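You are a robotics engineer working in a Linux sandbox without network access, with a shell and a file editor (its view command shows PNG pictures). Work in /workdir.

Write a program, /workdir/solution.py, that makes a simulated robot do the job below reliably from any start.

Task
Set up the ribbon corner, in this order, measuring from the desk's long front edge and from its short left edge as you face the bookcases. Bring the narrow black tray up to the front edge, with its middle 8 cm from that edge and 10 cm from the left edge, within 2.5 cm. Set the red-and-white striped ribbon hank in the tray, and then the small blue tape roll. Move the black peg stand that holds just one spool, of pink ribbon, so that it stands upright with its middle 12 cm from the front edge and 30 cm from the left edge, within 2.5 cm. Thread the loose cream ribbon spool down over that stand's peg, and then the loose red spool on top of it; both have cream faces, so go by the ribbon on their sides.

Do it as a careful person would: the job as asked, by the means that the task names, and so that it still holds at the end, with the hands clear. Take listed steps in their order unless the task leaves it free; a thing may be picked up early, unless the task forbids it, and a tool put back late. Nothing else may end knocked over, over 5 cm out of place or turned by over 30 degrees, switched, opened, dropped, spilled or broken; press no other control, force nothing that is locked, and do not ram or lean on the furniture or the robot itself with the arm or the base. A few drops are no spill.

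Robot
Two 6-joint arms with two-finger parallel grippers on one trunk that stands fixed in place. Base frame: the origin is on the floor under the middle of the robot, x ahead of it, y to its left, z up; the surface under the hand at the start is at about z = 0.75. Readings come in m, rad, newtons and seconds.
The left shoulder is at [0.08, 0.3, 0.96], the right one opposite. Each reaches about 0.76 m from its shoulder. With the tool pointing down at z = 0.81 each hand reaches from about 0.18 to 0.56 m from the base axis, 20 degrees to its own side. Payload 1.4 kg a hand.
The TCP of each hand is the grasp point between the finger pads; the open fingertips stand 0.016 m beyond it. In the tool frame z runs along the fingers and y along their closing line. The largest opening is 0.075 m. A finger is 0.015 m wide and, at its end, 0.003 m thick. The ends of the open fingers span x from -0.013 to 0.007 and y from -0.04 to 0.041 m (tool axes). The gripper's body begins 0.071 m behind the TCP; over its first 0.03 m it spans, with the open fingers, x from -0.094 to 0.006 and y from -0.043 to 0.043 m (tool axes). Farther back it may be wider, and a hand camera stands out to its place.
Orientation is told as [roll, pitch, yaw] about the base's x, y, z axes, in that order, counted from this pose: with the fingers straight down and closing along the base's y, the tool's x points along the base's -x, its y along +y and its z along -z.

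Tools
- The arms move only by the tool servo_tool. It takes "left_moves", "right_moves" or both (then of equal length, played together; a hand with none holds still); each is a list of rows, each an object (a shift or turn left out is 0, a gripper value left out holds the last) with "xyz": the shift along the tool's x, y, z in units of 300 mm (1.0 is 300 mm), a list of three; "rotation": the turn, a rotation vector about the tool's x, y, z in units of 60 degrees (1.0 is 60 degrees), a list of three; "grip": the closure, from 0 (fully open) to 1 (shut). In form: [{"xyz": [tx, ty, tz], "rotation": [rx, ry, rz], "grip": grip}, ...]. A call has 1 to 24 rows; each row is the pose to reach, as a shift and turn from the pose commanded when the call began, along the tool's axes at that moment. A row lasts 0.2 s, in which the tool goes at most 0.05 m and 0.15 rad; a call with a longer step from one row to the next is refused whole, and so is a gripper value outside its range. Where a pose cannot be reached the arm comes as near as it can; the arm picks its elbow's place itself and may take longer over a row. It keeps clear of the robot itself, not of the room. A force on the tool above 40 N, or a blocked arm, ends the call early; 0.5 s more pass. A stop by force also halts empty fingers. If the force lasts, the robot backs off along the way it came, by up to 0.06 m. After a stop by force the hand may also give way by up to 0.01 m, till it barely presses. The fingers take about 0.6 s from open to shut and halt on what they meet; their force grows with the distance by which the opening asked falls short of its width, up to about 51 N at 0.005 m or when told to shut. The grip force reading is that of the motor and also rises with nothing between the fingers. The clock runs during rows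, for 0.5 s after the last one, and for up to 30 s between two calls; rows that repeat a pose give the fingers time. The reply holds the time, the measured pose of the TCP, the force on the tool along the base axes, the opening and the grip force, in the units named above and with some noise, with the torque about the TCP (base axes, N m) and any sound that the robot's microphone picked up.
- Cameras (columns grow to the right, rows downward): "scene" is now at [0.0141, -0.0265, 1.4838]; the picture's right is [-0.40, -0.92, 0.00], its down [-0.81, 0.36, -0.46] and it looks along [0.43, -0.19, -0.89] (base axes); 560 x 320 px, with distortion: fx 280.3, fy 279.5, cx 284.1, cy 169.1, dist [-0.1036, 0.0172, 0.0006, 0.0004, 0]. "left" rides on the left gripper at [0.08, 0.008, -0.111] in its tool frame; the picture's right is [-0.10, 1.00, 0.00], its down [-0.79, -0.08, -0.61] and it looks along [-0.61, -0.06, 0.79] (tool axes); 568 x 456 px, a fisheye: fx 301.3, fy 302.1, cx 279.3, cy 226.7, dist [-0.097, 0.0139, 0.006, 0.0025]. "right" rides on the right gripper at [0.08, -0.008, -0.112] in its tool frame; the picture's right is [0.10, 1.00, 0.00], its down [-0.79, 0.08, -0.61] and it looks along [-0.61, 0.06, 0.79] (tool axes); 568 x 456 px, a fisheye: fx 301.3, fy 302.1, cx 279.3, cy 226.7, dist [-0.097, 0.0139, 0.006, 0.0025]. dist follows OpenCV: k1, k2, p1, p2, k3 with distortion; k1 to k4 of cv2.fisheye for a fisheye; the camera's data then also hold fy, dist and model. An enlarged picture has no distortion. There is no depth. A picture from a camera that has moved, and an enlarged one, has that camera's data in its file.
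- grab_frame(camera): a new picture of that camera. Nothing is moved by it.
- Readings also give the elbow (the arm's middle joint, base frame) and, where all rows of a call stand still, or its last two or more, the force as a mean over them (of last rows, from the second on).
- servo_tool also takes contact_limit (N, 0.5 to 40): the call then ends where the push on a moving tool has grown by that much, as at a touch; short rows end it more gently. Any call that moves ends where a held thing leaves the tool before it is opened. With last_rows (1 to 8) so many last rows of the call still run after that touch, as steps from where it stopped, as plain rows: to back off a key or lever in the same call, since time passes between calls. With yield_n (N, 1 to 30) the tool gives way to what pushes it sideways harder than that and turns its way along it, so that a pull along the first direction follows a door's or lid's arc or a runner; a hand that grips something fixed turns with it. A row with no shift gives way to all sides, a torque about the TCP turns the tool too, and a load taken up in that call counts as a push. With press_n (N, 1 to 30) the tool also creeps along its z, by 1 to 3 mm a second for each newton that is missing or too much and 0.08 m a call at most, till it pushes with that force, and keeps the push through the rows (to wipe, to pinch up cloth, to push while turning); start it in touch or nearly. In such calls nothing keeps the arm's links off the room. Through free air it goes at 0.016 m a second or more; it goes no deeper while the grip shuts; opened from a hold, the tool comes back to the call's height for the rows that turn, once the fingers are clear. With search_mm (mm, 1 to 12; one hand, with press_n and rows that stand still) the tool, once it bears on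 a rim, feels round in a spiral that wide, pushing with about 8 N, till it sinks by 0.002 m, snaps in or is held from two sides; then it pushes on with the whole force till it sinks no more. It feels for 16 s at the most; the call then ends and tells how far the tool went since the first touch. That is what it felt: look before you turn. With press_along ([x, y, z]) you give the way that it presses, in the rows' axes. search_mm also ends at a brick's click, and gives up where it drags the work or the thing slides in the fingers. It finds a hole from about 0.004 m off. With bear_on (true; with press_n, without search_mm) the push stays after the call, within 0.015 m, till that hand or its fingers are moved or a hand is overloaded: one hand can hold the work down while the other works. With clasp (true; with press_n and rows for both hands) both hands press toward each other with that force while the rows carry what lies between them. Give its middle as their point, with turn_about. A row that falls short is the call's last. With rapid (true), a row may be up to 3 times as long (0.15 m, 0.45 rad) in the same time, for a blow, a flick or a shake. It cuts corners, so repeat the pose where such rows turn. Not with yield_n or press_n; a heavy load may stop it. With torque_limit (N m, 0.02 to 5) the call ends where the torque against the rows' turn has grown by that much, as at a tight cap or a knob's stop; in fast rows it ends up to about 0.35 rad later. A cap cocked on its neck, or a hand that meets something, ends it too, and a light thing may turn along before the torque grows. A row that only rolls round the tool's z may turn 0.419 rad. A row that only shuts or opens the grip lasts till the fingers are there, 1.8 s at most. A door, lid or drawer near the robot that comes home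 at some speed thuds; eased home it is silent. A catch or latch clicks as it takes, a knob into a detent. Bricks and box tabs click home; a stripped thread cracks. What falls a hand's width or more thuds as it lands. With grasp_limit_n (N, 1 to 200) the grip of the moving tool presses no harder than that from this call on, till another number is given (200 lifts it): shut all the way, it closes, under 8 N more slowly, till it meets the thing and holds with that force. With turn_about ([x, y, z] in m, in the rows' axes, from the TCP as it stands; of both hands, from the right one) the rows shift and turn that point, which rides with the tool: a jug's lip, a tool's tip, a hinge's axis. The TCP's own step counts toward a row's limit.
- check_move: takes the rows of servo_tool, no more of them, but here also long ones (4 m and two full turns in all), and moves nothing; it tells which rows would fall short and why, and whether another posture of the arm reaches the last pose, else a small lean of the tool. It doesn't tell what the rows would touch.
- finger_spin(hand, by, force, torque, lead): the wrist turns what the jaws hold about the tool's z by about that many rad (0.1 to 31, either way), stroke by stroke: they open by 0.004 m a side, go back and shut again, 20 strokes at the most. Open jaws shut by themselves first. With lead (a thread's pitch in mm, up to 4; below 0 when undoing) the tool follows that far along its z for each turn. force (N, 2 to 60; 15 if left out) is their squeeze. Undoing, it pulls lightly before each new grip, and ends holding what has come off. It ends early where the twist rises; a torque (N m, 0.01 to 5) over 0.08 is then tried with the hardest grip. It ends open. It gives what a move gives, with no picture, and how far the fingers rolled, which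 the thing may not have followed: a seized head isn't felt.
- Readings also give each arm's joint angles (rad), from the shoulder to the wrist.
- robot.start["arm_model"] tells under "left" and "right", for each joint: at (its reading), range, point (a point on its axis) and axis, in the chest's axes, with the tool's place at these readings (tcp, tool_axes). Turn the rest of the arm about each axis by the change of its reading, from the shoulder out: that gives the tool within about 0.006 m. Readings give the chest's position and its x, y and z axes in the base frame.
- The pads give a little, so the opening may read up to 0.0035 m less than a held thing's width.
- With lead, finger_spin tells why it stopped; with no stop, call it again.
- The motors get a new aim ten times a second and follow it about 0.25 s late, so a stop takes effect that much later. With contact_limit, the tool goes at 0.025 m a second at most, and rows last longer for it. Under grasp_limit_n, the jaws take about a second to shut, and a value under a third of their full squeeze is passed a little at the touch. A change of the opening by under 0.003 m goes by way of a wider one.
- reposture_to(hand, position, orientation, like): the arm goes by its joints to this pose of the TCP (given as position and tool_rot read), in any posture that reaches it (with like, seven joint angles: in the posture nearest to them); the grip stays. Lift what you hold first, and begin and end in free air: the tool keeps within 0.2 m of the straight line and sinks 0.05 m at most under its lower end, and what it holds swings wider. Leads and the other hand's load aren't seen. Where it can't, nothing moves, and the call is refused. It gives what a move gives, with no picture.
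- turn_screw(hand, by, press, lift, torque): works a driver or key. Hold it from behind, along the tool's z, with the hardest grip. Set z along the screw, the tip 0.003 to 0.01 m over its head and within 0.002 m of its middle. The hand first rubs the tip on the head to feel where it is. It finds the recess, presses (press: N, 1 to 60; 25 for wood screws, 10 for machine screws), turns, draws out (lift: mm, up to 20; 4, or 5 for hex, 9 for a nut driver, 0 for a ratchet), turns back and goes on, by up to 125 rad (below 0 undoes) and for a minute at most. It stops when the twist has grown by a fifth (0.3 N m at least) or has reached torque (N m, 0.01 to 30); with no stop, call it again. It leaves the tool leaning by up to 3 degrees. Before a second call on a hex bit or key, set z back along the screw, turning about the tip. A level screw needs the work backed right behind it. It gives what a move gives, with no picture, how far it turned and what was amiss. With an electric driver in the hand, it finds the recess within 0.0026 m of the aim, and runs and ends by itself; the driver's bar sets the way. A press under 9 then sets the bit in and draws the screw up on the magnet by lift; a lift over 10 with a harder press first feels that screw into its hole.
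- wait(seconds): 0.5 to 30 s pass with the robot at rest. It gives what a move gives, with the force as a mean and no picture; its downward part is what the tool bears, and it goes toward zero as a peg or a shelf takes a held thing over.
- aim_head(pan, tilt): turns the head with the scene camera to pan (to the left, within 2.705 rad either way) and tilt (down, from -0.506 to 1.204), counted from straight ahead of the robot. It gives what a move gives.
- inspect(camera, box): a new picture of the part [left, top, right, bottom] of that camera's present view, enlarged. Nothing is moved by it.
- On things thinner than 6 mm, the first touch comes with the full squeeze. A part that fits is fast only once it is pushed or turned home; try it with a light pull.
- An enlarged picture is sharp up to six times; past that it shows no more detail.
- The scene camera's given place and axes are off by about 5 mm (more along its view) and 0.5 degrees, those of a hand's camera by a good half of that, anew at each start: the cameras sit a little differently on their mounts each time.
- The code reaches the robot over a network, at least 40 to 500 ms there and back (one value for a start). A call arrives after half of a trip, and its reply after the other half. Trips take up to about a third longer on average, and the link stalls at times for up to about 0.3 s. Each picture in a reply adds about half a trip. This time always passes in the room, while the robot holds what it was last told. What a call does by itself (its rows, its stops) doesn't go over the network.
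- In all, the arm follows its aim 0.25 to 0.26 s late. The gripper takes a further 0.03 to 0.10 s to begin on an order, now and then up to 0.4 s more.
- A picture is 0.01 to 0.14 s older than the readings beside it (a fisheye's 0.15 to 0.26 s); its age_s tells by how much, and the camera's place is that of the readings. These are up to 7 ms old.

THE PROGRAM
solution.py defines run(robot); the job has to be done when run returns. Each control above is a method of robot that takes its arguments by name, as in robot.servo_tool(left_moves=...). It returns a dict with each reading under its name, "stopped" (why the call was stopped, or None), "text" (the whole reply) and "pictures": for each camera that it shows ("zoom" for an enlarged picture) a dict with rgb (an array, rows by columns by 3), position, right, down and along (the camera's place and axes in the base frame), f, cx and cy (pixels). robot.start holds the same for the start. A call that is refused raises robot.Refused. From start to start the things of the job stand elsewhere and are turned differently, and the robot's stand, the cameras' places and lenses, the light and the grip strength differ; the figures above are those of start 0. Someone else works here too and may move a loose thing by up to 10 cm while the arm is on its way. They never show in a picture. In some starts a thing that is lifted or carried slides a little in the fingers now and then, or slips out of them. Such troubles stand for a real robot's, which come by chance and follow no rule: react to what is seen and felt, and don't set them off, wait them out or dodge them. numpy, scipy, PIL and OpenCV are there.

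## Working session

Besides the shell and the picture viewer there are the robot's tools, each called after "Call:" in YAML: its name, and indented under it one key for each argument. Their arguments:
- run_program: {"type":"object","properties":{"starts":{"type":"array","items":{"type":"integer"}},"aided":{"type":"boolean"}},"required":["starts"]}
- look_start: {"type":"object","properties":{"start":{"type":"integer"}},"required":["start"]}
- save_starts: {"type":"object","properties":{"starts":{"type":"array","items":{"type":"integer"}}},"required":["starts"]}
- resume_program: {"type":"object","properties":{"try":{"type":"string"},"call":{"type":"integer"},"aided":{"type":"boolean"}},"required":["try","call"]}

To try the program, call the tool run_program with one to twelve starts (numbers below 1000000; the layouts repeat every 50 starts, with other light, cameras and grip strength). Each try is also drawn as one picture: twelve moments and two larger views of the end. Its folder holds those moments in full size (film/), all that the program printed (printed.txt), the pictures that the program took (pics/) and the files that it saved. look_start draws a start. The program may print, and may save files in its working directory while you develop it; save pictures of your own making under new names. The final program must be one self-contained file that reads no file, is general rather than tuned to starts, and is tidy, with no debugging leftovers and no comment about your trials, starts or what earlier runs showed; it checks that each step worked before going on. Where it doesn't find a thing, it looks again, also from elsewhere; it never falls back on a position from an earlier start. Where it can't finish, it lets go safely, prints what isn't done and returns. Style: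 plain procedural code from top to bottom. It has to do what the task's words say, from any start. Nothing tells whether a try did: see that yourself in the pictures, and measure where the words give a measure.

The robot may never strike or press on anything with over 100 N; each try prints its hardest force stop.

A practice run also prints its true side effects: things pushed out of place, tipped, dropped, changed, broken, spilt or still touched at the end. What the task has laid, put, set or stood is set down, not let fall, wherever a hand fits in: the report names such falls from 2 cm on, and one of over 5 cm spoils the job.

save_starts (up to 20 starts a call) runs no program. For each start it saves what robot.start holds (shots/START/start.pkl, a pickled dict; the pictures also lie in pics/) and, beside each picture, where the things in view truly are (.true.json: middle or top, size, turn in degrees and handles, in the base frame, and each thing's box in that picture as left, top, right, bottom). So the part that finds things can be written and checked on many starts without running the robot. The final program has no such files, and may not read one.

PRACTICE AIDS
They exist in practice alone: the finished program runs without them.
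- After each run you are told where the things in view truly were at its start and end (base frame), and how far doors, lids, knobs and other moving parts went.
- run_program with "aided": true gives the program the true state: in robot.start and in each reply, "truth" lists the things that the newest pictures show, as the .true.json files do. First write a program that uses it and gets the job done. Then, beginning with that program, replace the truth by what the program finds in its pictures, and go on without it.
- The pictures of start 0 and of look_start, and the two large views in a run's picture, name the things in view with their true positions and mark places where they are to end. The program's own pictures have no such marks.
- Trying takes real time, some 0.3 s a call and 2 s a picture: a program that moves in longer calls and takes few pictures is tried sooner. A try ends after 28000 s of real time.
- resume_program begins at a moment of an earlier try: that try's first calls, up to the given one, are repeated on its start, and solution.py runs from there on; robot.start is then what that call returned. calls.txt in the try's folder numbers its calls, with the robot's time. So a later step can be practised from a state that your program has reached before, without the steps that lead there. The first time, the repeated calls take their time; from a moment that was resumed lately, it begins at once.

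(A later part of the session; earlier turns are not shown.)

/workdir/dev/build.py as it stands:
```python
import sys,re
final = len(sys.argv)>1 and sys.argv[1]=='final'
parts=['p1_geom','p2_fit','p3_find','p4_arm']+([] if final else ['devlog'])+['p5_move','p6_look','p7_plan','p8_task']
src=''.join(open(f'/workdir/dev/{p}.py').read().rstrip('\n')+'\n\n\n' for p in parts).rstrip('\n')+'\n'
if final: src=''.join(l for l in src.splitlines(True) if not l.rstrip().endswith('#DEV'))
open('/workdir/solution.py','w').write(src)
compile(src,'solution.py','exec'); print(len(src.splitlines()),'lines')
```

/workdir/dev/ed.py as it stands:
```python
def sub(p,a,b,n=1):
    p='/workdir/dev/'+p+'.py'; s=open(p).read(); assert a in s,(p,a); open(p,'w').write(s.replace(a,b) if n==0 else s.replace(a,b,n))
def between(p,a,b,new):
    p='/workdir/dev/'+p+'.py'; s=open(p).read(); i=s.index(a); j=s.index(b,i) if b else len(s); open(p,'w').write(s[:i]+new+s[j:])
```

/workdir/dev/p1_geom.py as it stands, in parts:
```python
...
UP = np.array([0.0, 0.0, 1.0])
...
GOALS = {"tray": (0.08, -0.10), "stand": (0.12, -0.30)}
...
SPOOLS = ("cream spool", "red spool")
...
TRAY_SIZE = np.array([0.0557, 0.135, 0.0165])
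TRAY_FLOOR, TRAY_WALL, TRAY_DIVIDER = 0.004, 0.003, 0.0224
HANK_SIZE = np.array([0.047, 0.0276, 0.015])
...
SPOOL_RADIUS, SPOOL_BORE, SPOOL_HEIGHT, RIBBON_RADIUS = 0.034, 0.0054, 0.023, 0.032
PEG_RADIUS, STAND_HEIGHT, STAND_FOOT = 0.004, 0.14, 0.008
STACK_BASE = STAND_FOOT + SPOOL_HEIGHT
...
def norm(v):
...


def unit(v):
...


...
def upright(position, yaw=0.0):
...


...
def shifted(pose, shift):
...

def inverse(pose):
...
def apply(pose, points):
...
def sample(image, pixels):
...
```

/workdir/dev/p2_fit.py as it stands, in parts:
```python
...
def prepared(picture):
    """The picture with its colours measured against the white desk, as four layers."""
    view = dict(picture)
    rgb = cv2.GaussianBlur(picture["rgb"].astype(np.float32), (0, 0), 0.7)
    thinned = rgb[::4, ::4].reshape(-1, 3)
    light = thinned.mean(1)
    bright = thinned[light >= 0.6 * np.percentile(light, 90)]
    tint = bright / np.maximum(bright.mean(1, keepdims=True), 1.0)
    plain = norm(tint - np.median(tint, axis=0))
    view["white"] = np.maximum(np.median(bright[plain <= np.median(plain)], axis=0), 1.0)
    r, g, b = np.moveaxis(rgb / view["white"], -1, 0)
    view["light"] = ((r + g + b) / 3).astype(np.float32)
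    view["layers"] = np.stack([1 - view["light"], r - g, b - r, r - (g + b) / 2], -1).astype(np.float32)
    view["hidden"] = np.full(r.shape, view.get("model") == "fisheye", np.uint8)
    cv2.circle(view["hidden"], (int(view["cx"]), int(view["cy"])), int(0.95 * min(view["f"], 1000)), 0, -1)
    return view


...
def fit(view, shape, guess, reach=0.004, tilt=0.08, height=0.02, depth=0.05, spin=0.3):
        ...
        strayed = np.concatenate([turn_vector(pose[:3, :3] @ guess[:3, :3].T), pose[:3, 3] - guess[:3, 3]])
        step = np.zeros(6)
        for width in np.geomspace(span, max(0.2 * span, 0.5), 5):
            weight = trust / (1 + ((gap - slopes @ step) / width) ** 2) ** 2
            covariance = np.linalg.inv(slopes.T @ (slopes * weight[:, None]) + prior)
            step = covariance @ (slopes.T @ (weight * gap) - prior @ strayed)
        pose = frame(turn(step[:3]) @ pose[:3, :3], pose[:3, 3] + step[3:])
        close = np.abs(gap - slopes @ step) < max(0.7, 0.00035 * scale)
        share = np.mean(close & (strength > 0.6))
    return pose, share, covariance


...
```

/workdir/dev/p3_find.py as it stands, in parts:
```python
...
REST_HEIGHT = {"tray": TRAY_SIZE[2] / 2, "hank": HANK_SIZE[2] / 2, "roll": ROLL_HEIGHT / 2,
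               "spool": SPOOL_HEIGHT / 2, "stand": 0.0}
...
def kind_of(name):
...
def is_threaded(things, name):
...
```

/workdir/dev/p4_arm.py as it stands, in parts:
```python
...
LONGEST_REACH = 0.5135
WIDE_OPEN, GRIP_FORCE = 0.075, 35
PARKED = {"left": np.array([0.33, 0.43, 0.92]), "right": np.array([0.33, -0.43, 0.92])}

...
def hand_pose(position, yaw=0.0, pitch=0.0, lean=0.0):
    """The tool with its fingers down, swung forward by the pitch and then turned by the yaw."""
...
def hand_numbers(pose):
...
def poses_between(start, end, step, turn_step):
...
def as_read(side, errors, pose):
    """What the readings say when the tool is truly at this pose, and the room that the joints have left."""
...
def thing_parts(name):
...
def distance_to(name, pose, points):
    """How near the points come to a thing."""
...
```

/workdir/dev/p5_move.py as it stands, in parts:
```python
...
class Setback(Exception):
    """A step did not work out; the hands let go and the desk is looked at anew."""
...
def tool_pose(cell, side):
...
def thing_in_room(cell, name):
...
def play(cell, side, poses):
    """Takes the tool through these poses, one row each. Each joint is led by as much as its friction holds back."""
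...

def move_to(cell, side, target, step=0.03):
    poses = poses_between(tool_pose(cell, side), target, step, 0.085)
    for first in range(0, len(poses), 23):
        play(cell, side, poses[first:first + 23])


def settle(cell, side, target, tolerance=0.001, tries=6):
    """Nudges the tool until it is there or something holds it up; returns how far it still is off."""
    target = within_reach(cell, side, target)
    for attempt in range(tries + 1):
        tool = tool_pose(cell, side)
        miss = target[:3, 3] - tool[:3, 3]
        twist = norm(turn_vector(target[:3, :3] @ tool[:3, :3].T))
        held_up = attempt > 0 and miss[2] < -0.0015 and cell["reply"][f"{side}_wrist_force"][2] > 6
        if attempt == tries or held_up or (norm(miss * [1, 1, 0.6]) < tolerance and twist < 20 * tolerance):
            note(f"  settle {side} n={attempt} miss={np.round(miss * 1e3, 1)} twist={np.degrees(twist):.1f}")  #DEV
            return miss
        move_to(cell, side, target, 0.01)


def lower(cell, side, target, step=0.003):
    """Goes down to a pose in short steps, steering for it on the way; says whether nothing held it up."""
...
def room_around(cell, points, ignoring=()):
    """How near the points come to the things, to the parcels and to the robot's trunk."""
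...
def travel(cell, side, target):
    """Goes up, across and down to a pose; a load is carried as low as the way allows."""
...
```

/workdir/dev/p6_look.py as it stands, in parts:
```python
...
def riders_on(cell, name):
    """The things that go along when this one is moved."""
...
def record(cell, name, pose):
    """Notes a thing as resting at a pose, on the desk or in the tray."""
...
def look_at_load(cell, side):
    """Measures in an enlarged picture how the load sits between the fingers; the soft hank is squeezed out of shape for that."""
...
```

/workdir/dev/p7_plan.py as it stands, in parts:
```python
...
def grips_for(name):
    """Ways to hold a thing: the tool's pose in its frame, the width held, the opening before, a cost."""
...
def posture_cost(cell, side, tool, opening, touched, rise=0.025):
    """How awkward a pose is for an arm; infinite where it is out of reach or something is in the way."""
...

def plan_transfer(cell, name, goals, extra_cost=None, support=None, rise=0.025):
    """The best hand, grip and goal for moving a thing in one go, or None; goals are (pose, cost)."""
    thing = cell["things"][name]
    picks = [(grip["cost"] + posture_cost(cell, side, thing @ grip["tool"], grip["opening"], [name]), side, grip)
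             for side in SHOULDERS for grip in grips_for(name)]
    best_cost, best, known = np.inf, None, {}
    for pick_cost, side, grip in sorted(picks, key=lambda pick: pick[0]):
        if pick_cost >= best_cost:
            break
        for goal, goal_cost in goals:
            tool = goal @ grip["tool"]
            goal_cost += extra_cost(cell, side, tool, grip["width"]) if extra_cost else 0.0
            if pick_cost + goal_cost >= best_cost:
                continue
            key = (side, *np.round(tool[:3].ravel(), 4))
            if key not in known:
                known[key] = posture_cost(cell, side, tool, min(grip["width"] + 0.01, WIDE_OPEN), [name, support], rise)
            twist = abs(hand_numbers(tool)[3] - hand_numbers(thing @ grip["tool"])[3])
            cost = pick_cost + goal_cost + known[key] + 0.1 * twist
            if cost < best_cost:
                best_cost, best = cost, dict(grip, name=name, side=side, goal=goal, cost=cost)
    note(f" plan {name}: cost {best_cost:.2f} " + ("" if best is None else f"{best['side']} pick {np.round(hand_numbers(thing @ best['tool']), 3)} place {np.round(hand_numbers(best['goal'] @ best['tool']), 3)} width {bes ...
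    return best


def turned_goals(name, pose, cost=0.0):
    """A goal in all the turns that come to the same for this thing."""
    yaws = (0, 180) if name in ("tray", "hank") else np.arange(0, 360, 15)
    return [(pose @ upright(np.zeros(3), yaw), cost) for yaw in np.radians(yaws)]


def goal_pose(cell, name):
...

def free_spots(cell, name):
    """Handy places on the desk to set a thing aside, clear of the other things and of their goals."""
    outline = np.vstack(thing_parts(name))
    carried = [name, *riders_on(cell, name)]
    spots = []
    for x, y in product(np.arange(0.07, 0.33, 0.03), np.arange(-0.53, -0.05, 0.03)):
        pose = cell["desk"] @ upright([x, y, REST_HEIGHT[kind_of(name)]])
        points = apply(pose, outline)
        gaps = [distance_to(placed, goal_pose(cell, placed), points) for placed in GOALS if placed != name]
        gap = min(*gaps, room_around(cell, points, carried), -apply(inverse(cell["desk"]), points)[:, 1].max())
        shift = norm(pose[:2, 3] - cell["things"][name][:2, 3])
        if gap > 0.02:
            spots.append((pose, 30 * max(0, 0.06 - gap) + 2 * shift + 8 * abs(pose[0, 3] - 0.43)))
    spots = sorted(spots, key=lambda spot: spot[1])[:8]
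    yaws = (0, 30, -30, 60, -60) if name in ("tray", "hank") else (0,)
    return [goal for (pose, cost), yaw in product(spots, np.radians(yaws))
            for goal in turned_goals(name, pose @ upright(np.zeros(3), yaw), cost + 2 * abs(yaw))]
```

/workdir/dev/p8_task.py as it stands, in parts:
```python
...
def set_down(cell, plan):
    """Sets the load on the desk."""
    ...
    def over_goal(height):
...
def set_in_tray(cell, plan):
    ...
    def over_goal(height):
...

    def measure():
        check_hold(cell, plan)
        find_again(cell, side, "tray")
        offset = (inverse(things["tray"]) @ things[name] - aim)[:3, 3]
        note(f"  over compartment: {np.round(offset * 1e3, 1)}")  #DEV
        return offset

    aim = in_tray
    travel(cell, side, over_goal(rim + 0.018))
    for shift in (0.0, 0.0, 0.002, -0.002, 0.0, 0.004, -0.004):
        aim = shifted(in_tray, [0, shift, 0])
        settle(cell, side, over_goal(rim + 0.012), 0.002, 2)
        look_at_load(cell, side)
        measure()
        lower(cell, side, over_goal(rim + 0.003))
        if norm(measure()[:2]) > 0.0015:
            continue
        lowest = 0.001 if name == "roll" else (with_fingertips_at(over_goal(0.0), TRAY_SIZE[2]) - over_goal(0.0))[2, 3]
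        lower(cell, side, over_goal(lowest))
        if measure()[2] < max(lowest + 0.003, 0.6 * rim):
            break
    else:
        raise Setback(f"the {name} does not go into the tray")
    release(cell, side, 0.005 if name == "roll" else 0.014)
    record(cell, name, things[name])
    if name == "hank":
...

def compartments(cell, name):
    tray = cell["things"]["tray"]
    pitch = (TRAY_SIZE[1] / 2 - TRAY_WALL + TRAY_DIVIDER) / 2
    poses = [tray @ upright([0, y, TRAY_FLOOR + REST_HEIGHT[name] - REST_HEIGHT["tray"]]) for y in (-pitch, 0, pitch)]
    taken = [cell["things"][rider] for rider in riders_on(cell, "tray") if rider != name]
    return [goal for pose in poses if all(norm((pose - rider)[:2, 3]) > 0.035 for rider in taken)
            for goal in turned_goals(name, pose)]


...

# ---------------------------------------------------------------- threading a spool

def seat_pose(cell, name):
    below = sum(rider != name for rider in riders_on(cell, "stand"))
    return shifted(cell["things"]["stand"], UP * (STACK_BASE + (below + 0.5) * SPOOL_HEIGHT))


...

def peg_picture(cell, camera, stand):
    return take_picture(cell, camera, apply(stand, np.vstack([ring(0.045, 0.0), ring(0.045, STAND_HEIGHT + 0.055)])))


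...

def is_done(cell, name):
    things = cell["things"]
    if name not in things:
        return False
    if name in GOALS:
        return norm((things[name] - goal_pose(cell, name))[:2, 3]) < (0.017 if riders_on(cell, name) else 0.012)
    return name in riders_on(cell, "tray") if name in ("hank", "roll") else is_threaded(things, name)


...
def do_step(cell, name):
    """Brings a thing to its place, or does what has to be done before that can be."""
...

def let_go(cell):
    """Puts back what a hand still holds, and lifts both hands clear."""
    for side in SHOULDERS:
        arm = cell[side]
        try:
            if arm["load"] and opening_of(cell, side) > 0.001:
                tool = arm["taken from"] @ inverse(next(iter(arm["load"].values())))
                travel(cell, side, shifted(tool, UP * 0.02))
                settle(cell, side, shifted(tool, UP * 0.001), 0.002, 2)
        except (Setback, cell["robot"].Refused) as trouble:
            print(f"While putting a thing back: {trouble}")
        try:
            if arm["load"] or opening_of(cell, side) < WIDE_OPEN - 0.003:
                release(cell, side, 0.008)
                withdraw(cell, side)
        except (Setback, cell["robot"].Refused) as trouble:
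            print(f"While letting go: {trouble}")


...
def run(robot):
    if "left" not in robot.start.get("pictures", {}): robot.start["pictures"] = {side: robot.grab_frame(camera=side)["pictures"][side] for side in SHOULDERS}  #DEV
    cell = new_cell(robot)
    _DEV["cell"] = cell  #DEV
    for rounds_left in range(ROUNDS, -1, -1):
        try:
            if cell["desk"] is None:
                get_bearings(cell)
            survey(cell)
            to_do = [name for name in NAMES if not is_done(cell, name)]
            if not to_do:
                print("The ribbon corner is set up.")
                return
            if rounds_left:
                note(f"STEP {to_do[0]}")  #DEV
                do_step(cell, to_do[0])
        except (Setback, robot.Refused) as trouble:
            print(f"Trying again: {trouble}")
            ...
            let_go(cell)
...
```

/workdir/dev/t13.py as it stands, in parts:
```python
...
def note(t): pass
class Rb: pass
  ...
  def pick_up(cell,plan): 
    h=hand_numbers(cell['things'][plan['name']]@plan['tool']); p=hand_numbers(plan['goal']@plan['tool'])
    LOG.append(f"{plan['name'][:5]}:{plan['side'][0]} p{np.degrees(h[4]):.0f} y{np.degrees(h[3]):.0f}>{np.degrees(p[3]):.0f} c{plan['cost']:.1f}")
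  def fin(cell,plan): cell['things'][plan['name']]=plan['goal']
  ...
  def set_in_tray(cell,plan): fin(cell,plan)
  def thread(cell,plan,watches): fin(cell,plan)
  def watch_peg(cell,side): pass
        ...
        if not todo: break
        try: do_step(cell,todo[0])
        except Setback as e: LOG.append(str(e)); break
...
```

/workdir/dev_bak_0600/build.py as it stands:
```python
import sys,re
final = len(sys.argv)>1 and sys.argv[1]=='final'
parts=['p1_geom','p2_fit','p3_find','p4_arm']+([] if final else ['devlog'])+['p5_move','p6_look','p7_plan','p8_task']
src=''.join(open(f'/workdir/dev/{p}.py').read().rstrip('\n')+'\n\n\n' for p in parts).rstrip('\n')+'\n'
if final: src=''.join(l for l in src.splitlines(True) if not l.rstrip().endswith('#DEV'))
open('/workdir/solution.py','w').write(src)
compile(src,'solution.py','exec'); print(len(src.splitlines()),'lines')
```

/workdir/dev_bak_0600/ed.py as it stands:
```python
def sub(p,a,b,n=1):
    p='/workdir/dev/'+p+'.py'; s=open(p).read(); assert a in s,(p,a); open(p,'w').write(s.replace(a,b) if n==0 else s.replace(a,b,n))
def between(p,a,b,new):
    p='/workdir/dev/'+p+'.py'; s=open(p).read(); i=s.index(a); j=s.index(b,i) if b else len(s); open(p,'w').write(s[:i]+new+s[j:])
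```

View /workdir/view/a.png

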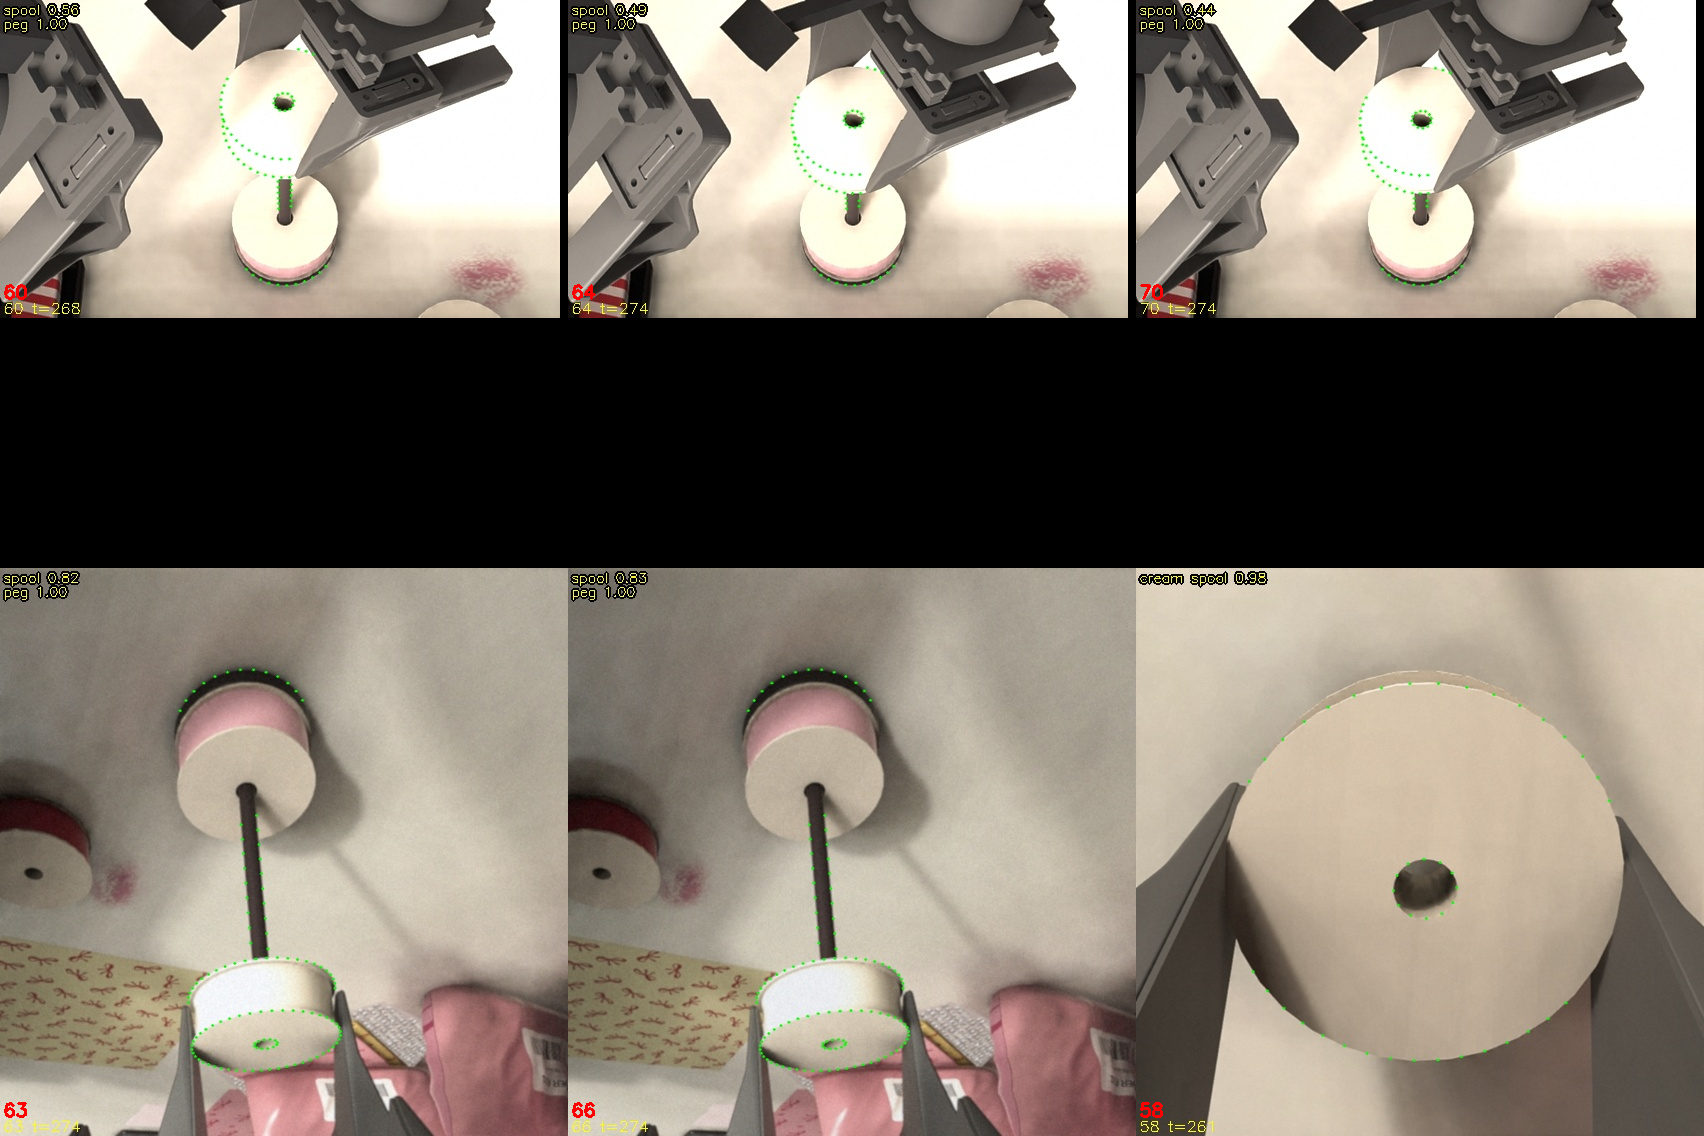

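```bash
cd /workdir && cat > /tmp/e4.py <<'EOF'
exec(open('dev/ed.py').read())
sub('p1_geom', 'TRAY_FLOOR, TRAY_WALL, TRAY_DIVIDER = 0.004, 0.003, 0.0224', 'TRAY_FLOOR, TRAY_WALL, COMPARTMENT_SPACING = 0.004, 0.0025, 0.0451')
sub('p2_fit', '''    view["hidden"] = np.full(''', '''    view["burnt out"] = cv2.erode((rgb[..., :2].min(-1) > 249).astype(np.uint8), np.ones((5, 5), np.uint8))
    view["hidden"] = np.full(''')
sub('p2_fit', '''        share = np.mean(close & (strength > 0.6))
''', '''        legible = sample(view["burnt out"], pixels).ravel() == 0
        share = np.sum(close & (strength > 0.6) & legible) / max(np.sum(legible), 0.6 * len(points))
''')
between('p5_move', 'def move_to(', 'def settle(', '''def move_to(cell, side, target, step=0.03):
    for _ in range(5):
        poses = poses_between(tool_pose(cell, side), target, step, 0.085)
        play(cell, side, poses[:MOST_ROWS])
        if len(poses) <= MOST_ROWS:
            return
    raise Setback(f"the {side} hand does not get where it is sent")


''')
sub('p4_arm', 'WIDE_OPEN, GRIP_FORCE = 0.075, 35\n', 'WIDE_OPEN, GRIP_FORCE, MOST_ROWS = 0.075, 35, 23\n')

between('p7_plan', 'def plan_transfer(', 'def turned_goals(', '''def carrying_cost(cell, side, start, end):
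    """Carrying costs more the farther the hand turns, and most where it would be out of reach halfway."""
    first, last = hand_numbers(start), hand_numbers(end)
    halfway = hand_pose((first + last)[:3] / 2 + UP * 0.04, *(first + last)[3:] / 2)
    return 0.1 * abs(last[3] - first[3]) + 3.0 * (as_read(side, cell[side]["errors"], halfway)[1] < 0)


def plan_transfer(cell, name, goals, extra_cost=None, support=None, rise=0.025):
    """The best hand, grip and goal for moving a thing in one go, or None; goals are (pose, cost)."""
    thing = cell["things"][name]
    picks = [(grip["cost"] + posture_cost(cell, side, thing @ grip["tool"], grip["opening"], [name]), side, grip)
             for side in SHOULDERS for grip in grips_for(name)]
    best_cost, best, known = np.inf, None, {}
    for pick_cost, side, grip in sorted(picks, key=lambda pick: pick[0]):
        if pick_cost >= best_cost:
            break
        for goal, goal_cost in goals:
            tool = goal @ grip["tool"]
            cost = pick_cost + goal_cost + (extra_cost(cell, side, tool, grip["width"]) if extra_cost else 0.0)
            if cost < best_cost:
                key = (side, *np.round(tool[:3].ravel(), 4))
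                if key not in known:
                    known[key] = posture_cost(cell, side, tool, min(grip["width"] + 0.01, WIDE_OPEN), [name, support], rise)
                cost += known[key]
            if cost < best_cost:
                cost += carrying_cost(cell, side, thing @ grip["tool"], tool)
            if cost < best_cost:
                best_cost, best = cost, dict(grip, name=name, side=side, goal=goal, cost=cost)
    note(f" plan {name}: cost {best_cost:.2f} " + ("" if best is None else f"{best['side']} pick {np.round(hand_numbers(thing @ best['tool']), 3)} place {np.round(hand_numbers(best['goal'] @ best['tool']), 3)} width {best['width']}"))  #DEV
    return best


''')
between('p7_plan', 'def free_spots(', '', '''def free_spots(cell, name):
    """Places on the desk to set a thing aside, clear of the other things and of the goals; the handiest first."""
    outline = np.vstack(thing_parts(name))
    carried = [name, *riders_on(cell, name)]
    spots = []
    for x, y in product(np.arange(0.07, 0.33, 0.035), np.arange(-0.53, -0.05, 0.035)):
        pose = cell["desk"] @ upright([x, y, REST_HEIGHT[kind_of(name)]])
        points = apply(pose, outline)
        gaps = [distance_to(placed, goal_pose(cell, placed), points) for placed in GOALS]
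        gap = min(*gaps, room_around(cell, points, carried), -apply(inverse(cell["desk"]), points)[:, 1].max())
        shift = norm(pose[:2, 3] - cell["things"][name][:2, 3])
        if gap > 0.02 and shift > 0.03:
            spots.append((pose, 30 * max(0, 0.06 - gap) + 2 * shift + 8 * abs(pose[0, 3] - 0.45)))
    yaws = (0, 30, -30, 60, -60) if name in ("tray", "hank") else (0,)
    goals = [goal for (pose, cost), yaw in product(spots, np.radians(yaws))
             for goal in turned_goals(name, pose @ upright(np.zeros(3), yaw), cost + abs(yaw))]
    return sorted(goals, key=lambda goal: goal[1])


def compartments(cell, name):
    """The tray's free compartments; the hank best takes the middle one and leaves either end to the roll."""
    taken = [cell["things"][rider] for rider in riders_on(cell, "tray") if rider != name]
    goals = []
    for place in (-1, 0, 1):
        pose = cell["things"]["tray"] @ upright([0, place * COMPARTMENT_SPACING, TRAY_FLOOR + REST_HEIGHT[name] - REST_HEIGHT["tray"]])
        if all(norm((pose - rider)[:2, 3]) > 0.033 for rider in taken):
            goals += turned_goals(name, pose, float((place == 0) == (name == "roll")))
    return goals


def compartment_cost(cell, side, tool, width):
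    """The jaws have to close across the tray, where they find room, and the camera has to see the tray's near end."""
    tray = inverse(tool) @ cell["things"]["tray"]
    across, end_in_view = abs(tray[1, 0]) > 0.99, tray[0, 3] < 0.03
    steep = tool[2, 2] < -0.85 or width != HANK_SIZE[0]
    return 0.0 if across and end_in_view and steep else np.inf


def seat_pose(cell, name):
    below = sum(rider != name for rider in riders_on(cell, "stand"))
    return shifted(cell["things"]["stand"], UP * (STACK_BASE + (below + 0.5) * SPOOL_HEIGHT))


def threading_cost(cell, side, tool, width):
    """The gripper has to lean away from the peg, and best does so square to the head camera's view."""
    lean, ahead = unit(-tool[:2, 2]), unit((tool[:3, 3] - cell["scene lens"]["position"])[:2])
    return 2 * (lean @ ahead) ** 2 if tool[2, 0] > 0.25 and lean[1] * np.sign(SHOULDERS[side][1]) > 0.8 else np.inf


# ---------------------------------------------------------------- choosing the next move

def is_done(cell, name):
    things = cell["things"]
    if name not in things:
        return False
    if name in GOALS:
        return norm((things[name] - goal_pose(cell, name))[:2, 3]) < (0.017 if riders_on(cell, name) else 0.012)
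    return name in riders_on(cell, "tray") if name in ("hank", "roll") else is_threaded(things, name)


def imagined(cell, without=(), **moved):
    """The cell as it would be without some things and with others moved."""
    cell = dict(cell, things={name: pose for name, pose in cell["things"].items() if name not in without})
    for name, pose in moved.items():
        record(cell, name, pose)
    return cell


def plan_step(cell, name):
    """How to bring a thing to its place in one go, or None."""
    if name in SPOOLS:
        return plan_transfer(cell, name, turned_goals(name, seat_pose(cell, name)), threading_cost, None, STAND_HEIGHT - 0.01)
    if name not in GOALS:
        return plan_transfer(cell, name, compartments(cell, name), compartment_cost, "tray")
    goal, carried = goal_pose(cell, name), [name, *riders_on(cell, name)]
    gaps = [distance_to(name, goal, np.vstack(thing_in_room(cell, thing))) for thing in cell["things"] if thing not in carried]
    return plan_transfer(cell, name, turned_goals(name, goal)) if all(gap > 0.007 for gap in gaps) else None


def plan_aside(cell, thing, planner, name, without=()):
    """How to set a thing aside so that the planner then finds a way for the named one, or None."""
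    goals = free_spots(cell, thing)
    for _ in range(6):
        plan = plan_transfer(cell, thing, goals)
        if plan is None or planner(imagined(cell, without, **{thing: plan["goal"]}), name):
            return plan and dict(plan, aside=True)
        goals = [(pose, cost) for pose, cost in goals if norm((pose - plan["goal"])[:2, 3]) > 0.05]
    return None


def plan_detour(cell, name):
    """How to bring a thing to a spot where a hand can take it as its place needs, or None."""
    return plan_aside(cell, name, plan_step, name)


def plan_clearing(cell, name, planner):
    """How to set aside one of the loose things that stand in the planner's way, or None."""
    things = cell["things"]
    blockers = [thing for thing in things if thing != name and not is_done(cell, thing)]
    if not planner(imagined(cell, blockers), name):
        return None
    for thing in sorted(blockers, key=lambda thing: -norm((things[thing] - things[name])[:2, 3])):
        others = [blocker for blocker in blockers if blocker != thing]
        if planner(imagined(cell, others), name):
            blockers = others
    for thing in blockers:
        plan = plan_aside(cell, thing, planner, name, [blocker for blocker in blockers if blocker != thing])
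        if plan:
            return plan
    return None


def plan_next(cell, name):
    """The next move for a thing: straight to its place if that can be done, else one that prepares it."""
    if name not in cell["things"]:
        raise Setback(f"the {name} was not found")
    for planner in (plan_step, plan_detour):
        plan = planner(cell, name) or plan_clearing(cell, name, planner)
        if plan:
            return plan
    raise Setback(f"no hand can take the {name}")
''')
between('p8_task', 'def compartments(', '# ---------------------------------------------------------------- threading', '')
between('p8_task', 'def seat_pose(', 'def peg_picture(', '')
between('p8_task', 'def is_done(', 'def let_go(', '''def carry_out(cell, plan):
    if "aside" in plan or plan["name"] in GOALS:
        pick_up(cell, plan)
        set_down(cell, plan)
    elif plan["name"] in SPOOLS:
        watches = watch_peg(cell, plan)
        pick_up(cell, plan)
        thread(cell, plan, watches)
    else:
        pick_up(cell, plan)
        set_in_tray(cell, plan)


''')
sub('p8_task', 'do_step(cell, to_do[0])', 'carry_out(cell, plan_next(cell, to_do[0]))')
between('p8_task', '    aim = in_tray\n', '        lowest = 0.001', '''    def line_up():
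        for _ in range(4):
            settle(cell, side, over_goal(rim + 0.012), 0.002, 2)
            look_at_load(cell, side)
            measure()
            lower(cell, side, over_goal(rim + 0.003))
            if norm(measure()[:2]) < 0.0015:
                return

    aim = in_tray
    travel(cell, side, over_goal(rim + 0.018))
    for shift in (0.0, 0.002, -0.002, 0.0, 0.004, -0.004):
        aim = shifted(in_tray, [0, shift, 0])
        line_up()
''')
EOF
python3 /tmp/e4.py && python3 dev/build.py && python3 - <<'EOF'
s=open('/workdir/dev/t13.py').read()
s=s.replace("try: do_step(cell,todo[0])","try: carry_out(cell,plan_next(cell,todo[0]))").replace("c{plan['cost']:.1f}\")","c{plan['cost']:.1f}\"+('*' if 'aside' in plan else ''))")
open('/workdir/dev/t13.py','w').write(s)
EOF
(for a in 0 20; do python3 dev/t13.py $a $((a+20)) > /tmp/t13_$a.txt 2>&1 & done; wait; cat /tmp/t13_{0,20}.txt | sed 's/|stand.*cream/|cream/; s/tray:[^|]*|//' | cut -c1-200)
```

```text
1693 lines
0 6 hank:l p28 y42>-90 c0.5|roll:l p38 y-90>-90 c0.5|cream:r p-16 y-75>-75 c2.9|red s:r p-20 y-75>-75 c2.9 1s
1 6 hank:l p-0 y49>-90 c0.2|roll:l p38 y-90>-90 c0.5|cream:r p-20 y-75>-75 c2.9|red s:r p-20 y-75>-75 c2.9 1s
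2 6 hank:l p-0 y-121>-90 c0.1|roll:l p38 y-90>-90 c0.5|cream:r p-16 y-75>-75 c2.9|red s:r p-20 y-75>-75 c2.9 1s
3 6 hank:l p-0 y-74>-90 c0.0|roll:l p38 y-90>-90 c0.5|cream:r p-20 y-75>-75 c2.9|red s:r p-20 y-75>-75 c2.9 1s
4 6 hank:l p-0 y12>-90 c0.2|roll:r p38 y90>90 c0.5|cream:r p-20 y-75>-75 c2.9|red s:r p-20 y-75>-75 c2.9 1s
5 6 hank:l p-0 y-19>-90 c0.1|roll:l p38 y-90>-90 c0.5|cream:r p-20 y-75>-75 c2.9|red s:r p-20 y-75>-75 c2.9 1s
6 6 hank:l p15 y-58>-90 c0.2|roll:l p38 y-90>-90 c0.5|cream:r p-16 y-75>-75 c3.0|red s:r p-20 y-75>-75 c3.0 1s
7 6 hank:l p-0 y-125>-90 c0.5|roll:l p38 y-90>-90 c0.5|cream:r p-16 y-75>-75 c3.0|red s:r p-20 y-75>-75 c3.1 1s
8 6 hank:l p15 y30>-90 c0.3|roll:l p38 y-90>-90 c0.5|cream:r p-20 y-75>-75 c3.0|red s:r p-20 y-75>-75 c3.0 1s
9 6 hank:l p-0 y-56>-90 c0.1|roll:l p38 y-90>-90 c0.5|cream:r p-20 y-90>-75 c3.1|red s:r p-20 y-75>-75 c3.0 1s
10 6 hank:l p-0 y-73>-90 c0.0|roll:l p38 y-60>-90 c0.5|cream:r p-20 y-75>-75 c3.2|red s:r p-20 y-75>-75 c3.2 1s
11 6 hank:l p-0 y52>90 c0.1|roll:r p38 y90>90 c0.5|cream:r p-20 y-90>-75 c4.5|red s:r p-20 y-75>-75 c3.3 1s
12 6 hank:l p28 y-31>-90 c2.2|roll:l p38 y-90>-90 c0.5|cream:r p-20 y-105>-75 c3.0|red s:r p-20 y-90>-90 c3.0 1s
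13 6 hank:l p15 y-10>-90 c0.2|roll:l p38 y-90>-90 c0.5|cream:r p-16 y-75>-75 c3.0|red s:r p-20 y-75>-75 c3.0 1s
14 6 hank:l p28 y32>-90 c1.2|roll:l p38 y-90>-90 c0.5|cream:r p-20 y-90>-75 c2.9|red s:r p-20 y-75>-75 c3.3 1s
15 6 hank:l p15 y-39>-90 c0.2|roll:r p38 y90>90 c0.5|cream:r p-20 y-75>-75 c2.7|red s:r p-20 y-75>-75 c2.7 1s
16 6 hank:l p-0 y-84>-90 c0.0|roll:l p38 y-90>-90 c0.5|cream:r p-20 y-75>-75 c2.9|red s:r p-20 y-75>-75 c2.9 1s
17 6 hank:l p15 y-82>-90 c0.1|roll:l p38 y-90>-90 c0.5|cream:r p-20 y-90>-75 c3.0|red s:r p-20 y-90>-90 c3.0 1s
18 6 hank:l p-0 y58>-90 c0.3|roll:l p38 y-90>-90 c0.5|cream:r p-20 y-75>-75 c2.7|red s:r p-20 y-75>-75 c2.7 1s
19 6 hank:l p-0 y-76>-90 c0.0|roll:r p38 y90>90 c0.5|cream:r p-20 y-75>-75 c3.0|red s:r p-20 y-75>-75 c3.0 1s
20 6 hank:l p-0 y54>-90 c0.3|roll:l p38 y-90>-90 c0.5|cream:r p-20 y-75>-75 c2.9|red s:r p-20 y-75>-75 c2.9 1s
21 7 hank:l p38 y-43>-0 c1.4*|hank:l p28 y-90>-90 c0.2|roll:l p38 y-30>-90 c0.6|cream:r p-20 y-75>-75 c3.0|red s:r p-20 y-90>-90 c3.1 1s
22 6 hank:l p-0 y-108>-90 c0.0|roll:l p38 y-90>-90 c0.5|cream:r p-16 y-90>-75 c3.0|red s:r p-20 y-75>-75 c3.1 1s
23 6 hank:l p-0 y-15>-90 c0.1|roll:r p38 y90>90 c0.5|cream:r p-20 y-75>-75 c2.9|red s:r p-20 y-75>-75 c2.9 1s
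24 6 hank:l p15 y-41>-90 c0.2|roll:l p38 y-90>-90 c0.5|cream:r p-16 y-75>-75 c3.0|red s:r p-20 y-75>-75 c3.1 1s
25 6 hank:l p-0 y-61>-90 c0.1|roll:l p38 y-90>-90 c0.5|cream:r p-16 y-60>-60 c3.0|red s:r p-20 y-60>-60 c3.1 1s
26 6 hank:l p15 y47>-90 c0.4|roll:l p38 y-90>-90 c0.5|cream:r p-20 y-75>-75 c3.1|red s:r p-20 y-75>-75 c3.1 1s
27 6 hank:l p-0 y-115>-90 c0.0|roll:l p38 y-90>-90 c0.5|cream:r p-20 y-75>-75 c2.7|red s:r p-20 y-75>-75 c2.7 1s
28 6 hank:l p-0 y-46>-90 c0.1|roll:l p28 y-90>-90 c0.5|cream:r p-20 y-75>-75 c3.1|red s:r p-20 y-75>-75 c3.1 1s
29 6 hank:l p-0 y-115>-90 c0.0|roll:l p38 y-90>-90 c0.5|cream:r p-20 y-75>-75 c2.9|red s:r p-20 y-75>-75 c2.9 1s
30 6 hank:l p28 y60>-90 c0.5|roll:r p38 y90>90 c0.5|cream:r p-20 y-75>-75 c3.0|red s:r p-20 y-75>-75 c3.0 1s
31 7 hank:l p28 y-30>-0 c1.3*|hank:l p28 y-90>-90 c0.2|roll:l p38 y-90>-90 c0.5|cream:r p-20 y-90>-75 c2.9|red s:r p-20 y-75>-75 c3.4 1s
32 6 hank:l p-0 y-119>-90 c0.1|roll:l p38 y-90>-90 c0.5|cream:r p-20 y-75>-75 c3.0|red s:r p-20 y-75>-75 c3.0 1s
33 6 hank:l p-0 y29>-90 c0.2|roll:r p38 y90>90 c0.5|cream:r p-20 y-75>-75 c2.8|red s:r p-20 y-75>-75 c2.8 1s
34 7 hank:l p28 y2>-0 c1.3*|hank:l p15 y-90>-90 c0.1|roll:l p38 y-90>-90 c0.5|cream:r p-20 y-90>-75 c2.8|red s:r p-20 y-75>-75 c3.2 1s
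35 6 hank:l p15 y28>-90 c0.3|roll:l p38 y-90>-90 c0.5|cream:r p-20 y-75>-75 c2.9|red s:r p-20 y-75>-75 c3.4 1s
36 6 hank:l p28 y36>-90 c0.6|roll:l p38 y-75>-90 c0.5|cream:r p-20 y-105>-75 c3.7|red s:r p-20 y-75>-75 c3.3 1s
37 6 hank:l p15 y-73>-90 c0.1|roll:l p38 y-90>-90 c0.5|cream:r p-16 y-75>-75 c2.9|red s:r p-20 y-75>-75 c2.9 1s
38 6 hank:l p28 y14>-90 c0.4|roll:l p38 y-75>-90 c0.5|cream:r p-20 y-90>-75 c2.8|red s:r p-20 y-75>-75 c3.3 1s
39 6 hank:l p-0 y-31>-90 c0.1|roll:l p38 y-90>-90 c0.5|cream:r p-20 y-75>-75 c2.9|red s:r p-20 y-75>-75 c2.9 1s
```

```bash
cd /workdir && ls dev && wc -l solution.py && ls runs | tail -20
```

```text
base.py
build.py
devlog.py
ed.py
exp1.py
exp2.py
exp3.py
exp4.py
exp5.py
exp6.py
exp7.py
h1.py
h2.py
lg.sh
p1_geom.py
p2_fit.py
p3_find.py
p4_arm.py
p5_move.py
p6_look.py
p7_plan.py
p8_task.py
sh.py
t1.py
t10.py
t11.py
t12.py
t13.py
t14.py
t15.py
t16.py
t17.py
t18.py
t19.py
t2.py
t20.py
t21.py
t22.py
t23.py
t24.py
t25.py
t26.py
t27.py
t28.py
t29.py
t3.py
t4.py
t5.py
t6.py
t7.py
t8.py
t9.py
tools.py
v1.py
v2.py
1693 solution.py
022_start0
023_start1
023_start2
023_start4
024_start21
024_start3
024_start7
025_start21
025_start7
026_start12
026_start57
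026_start71
027_start11
027_start13
027_start25
027_start30
027_start31
027_start34
027_start36
027_start8
```

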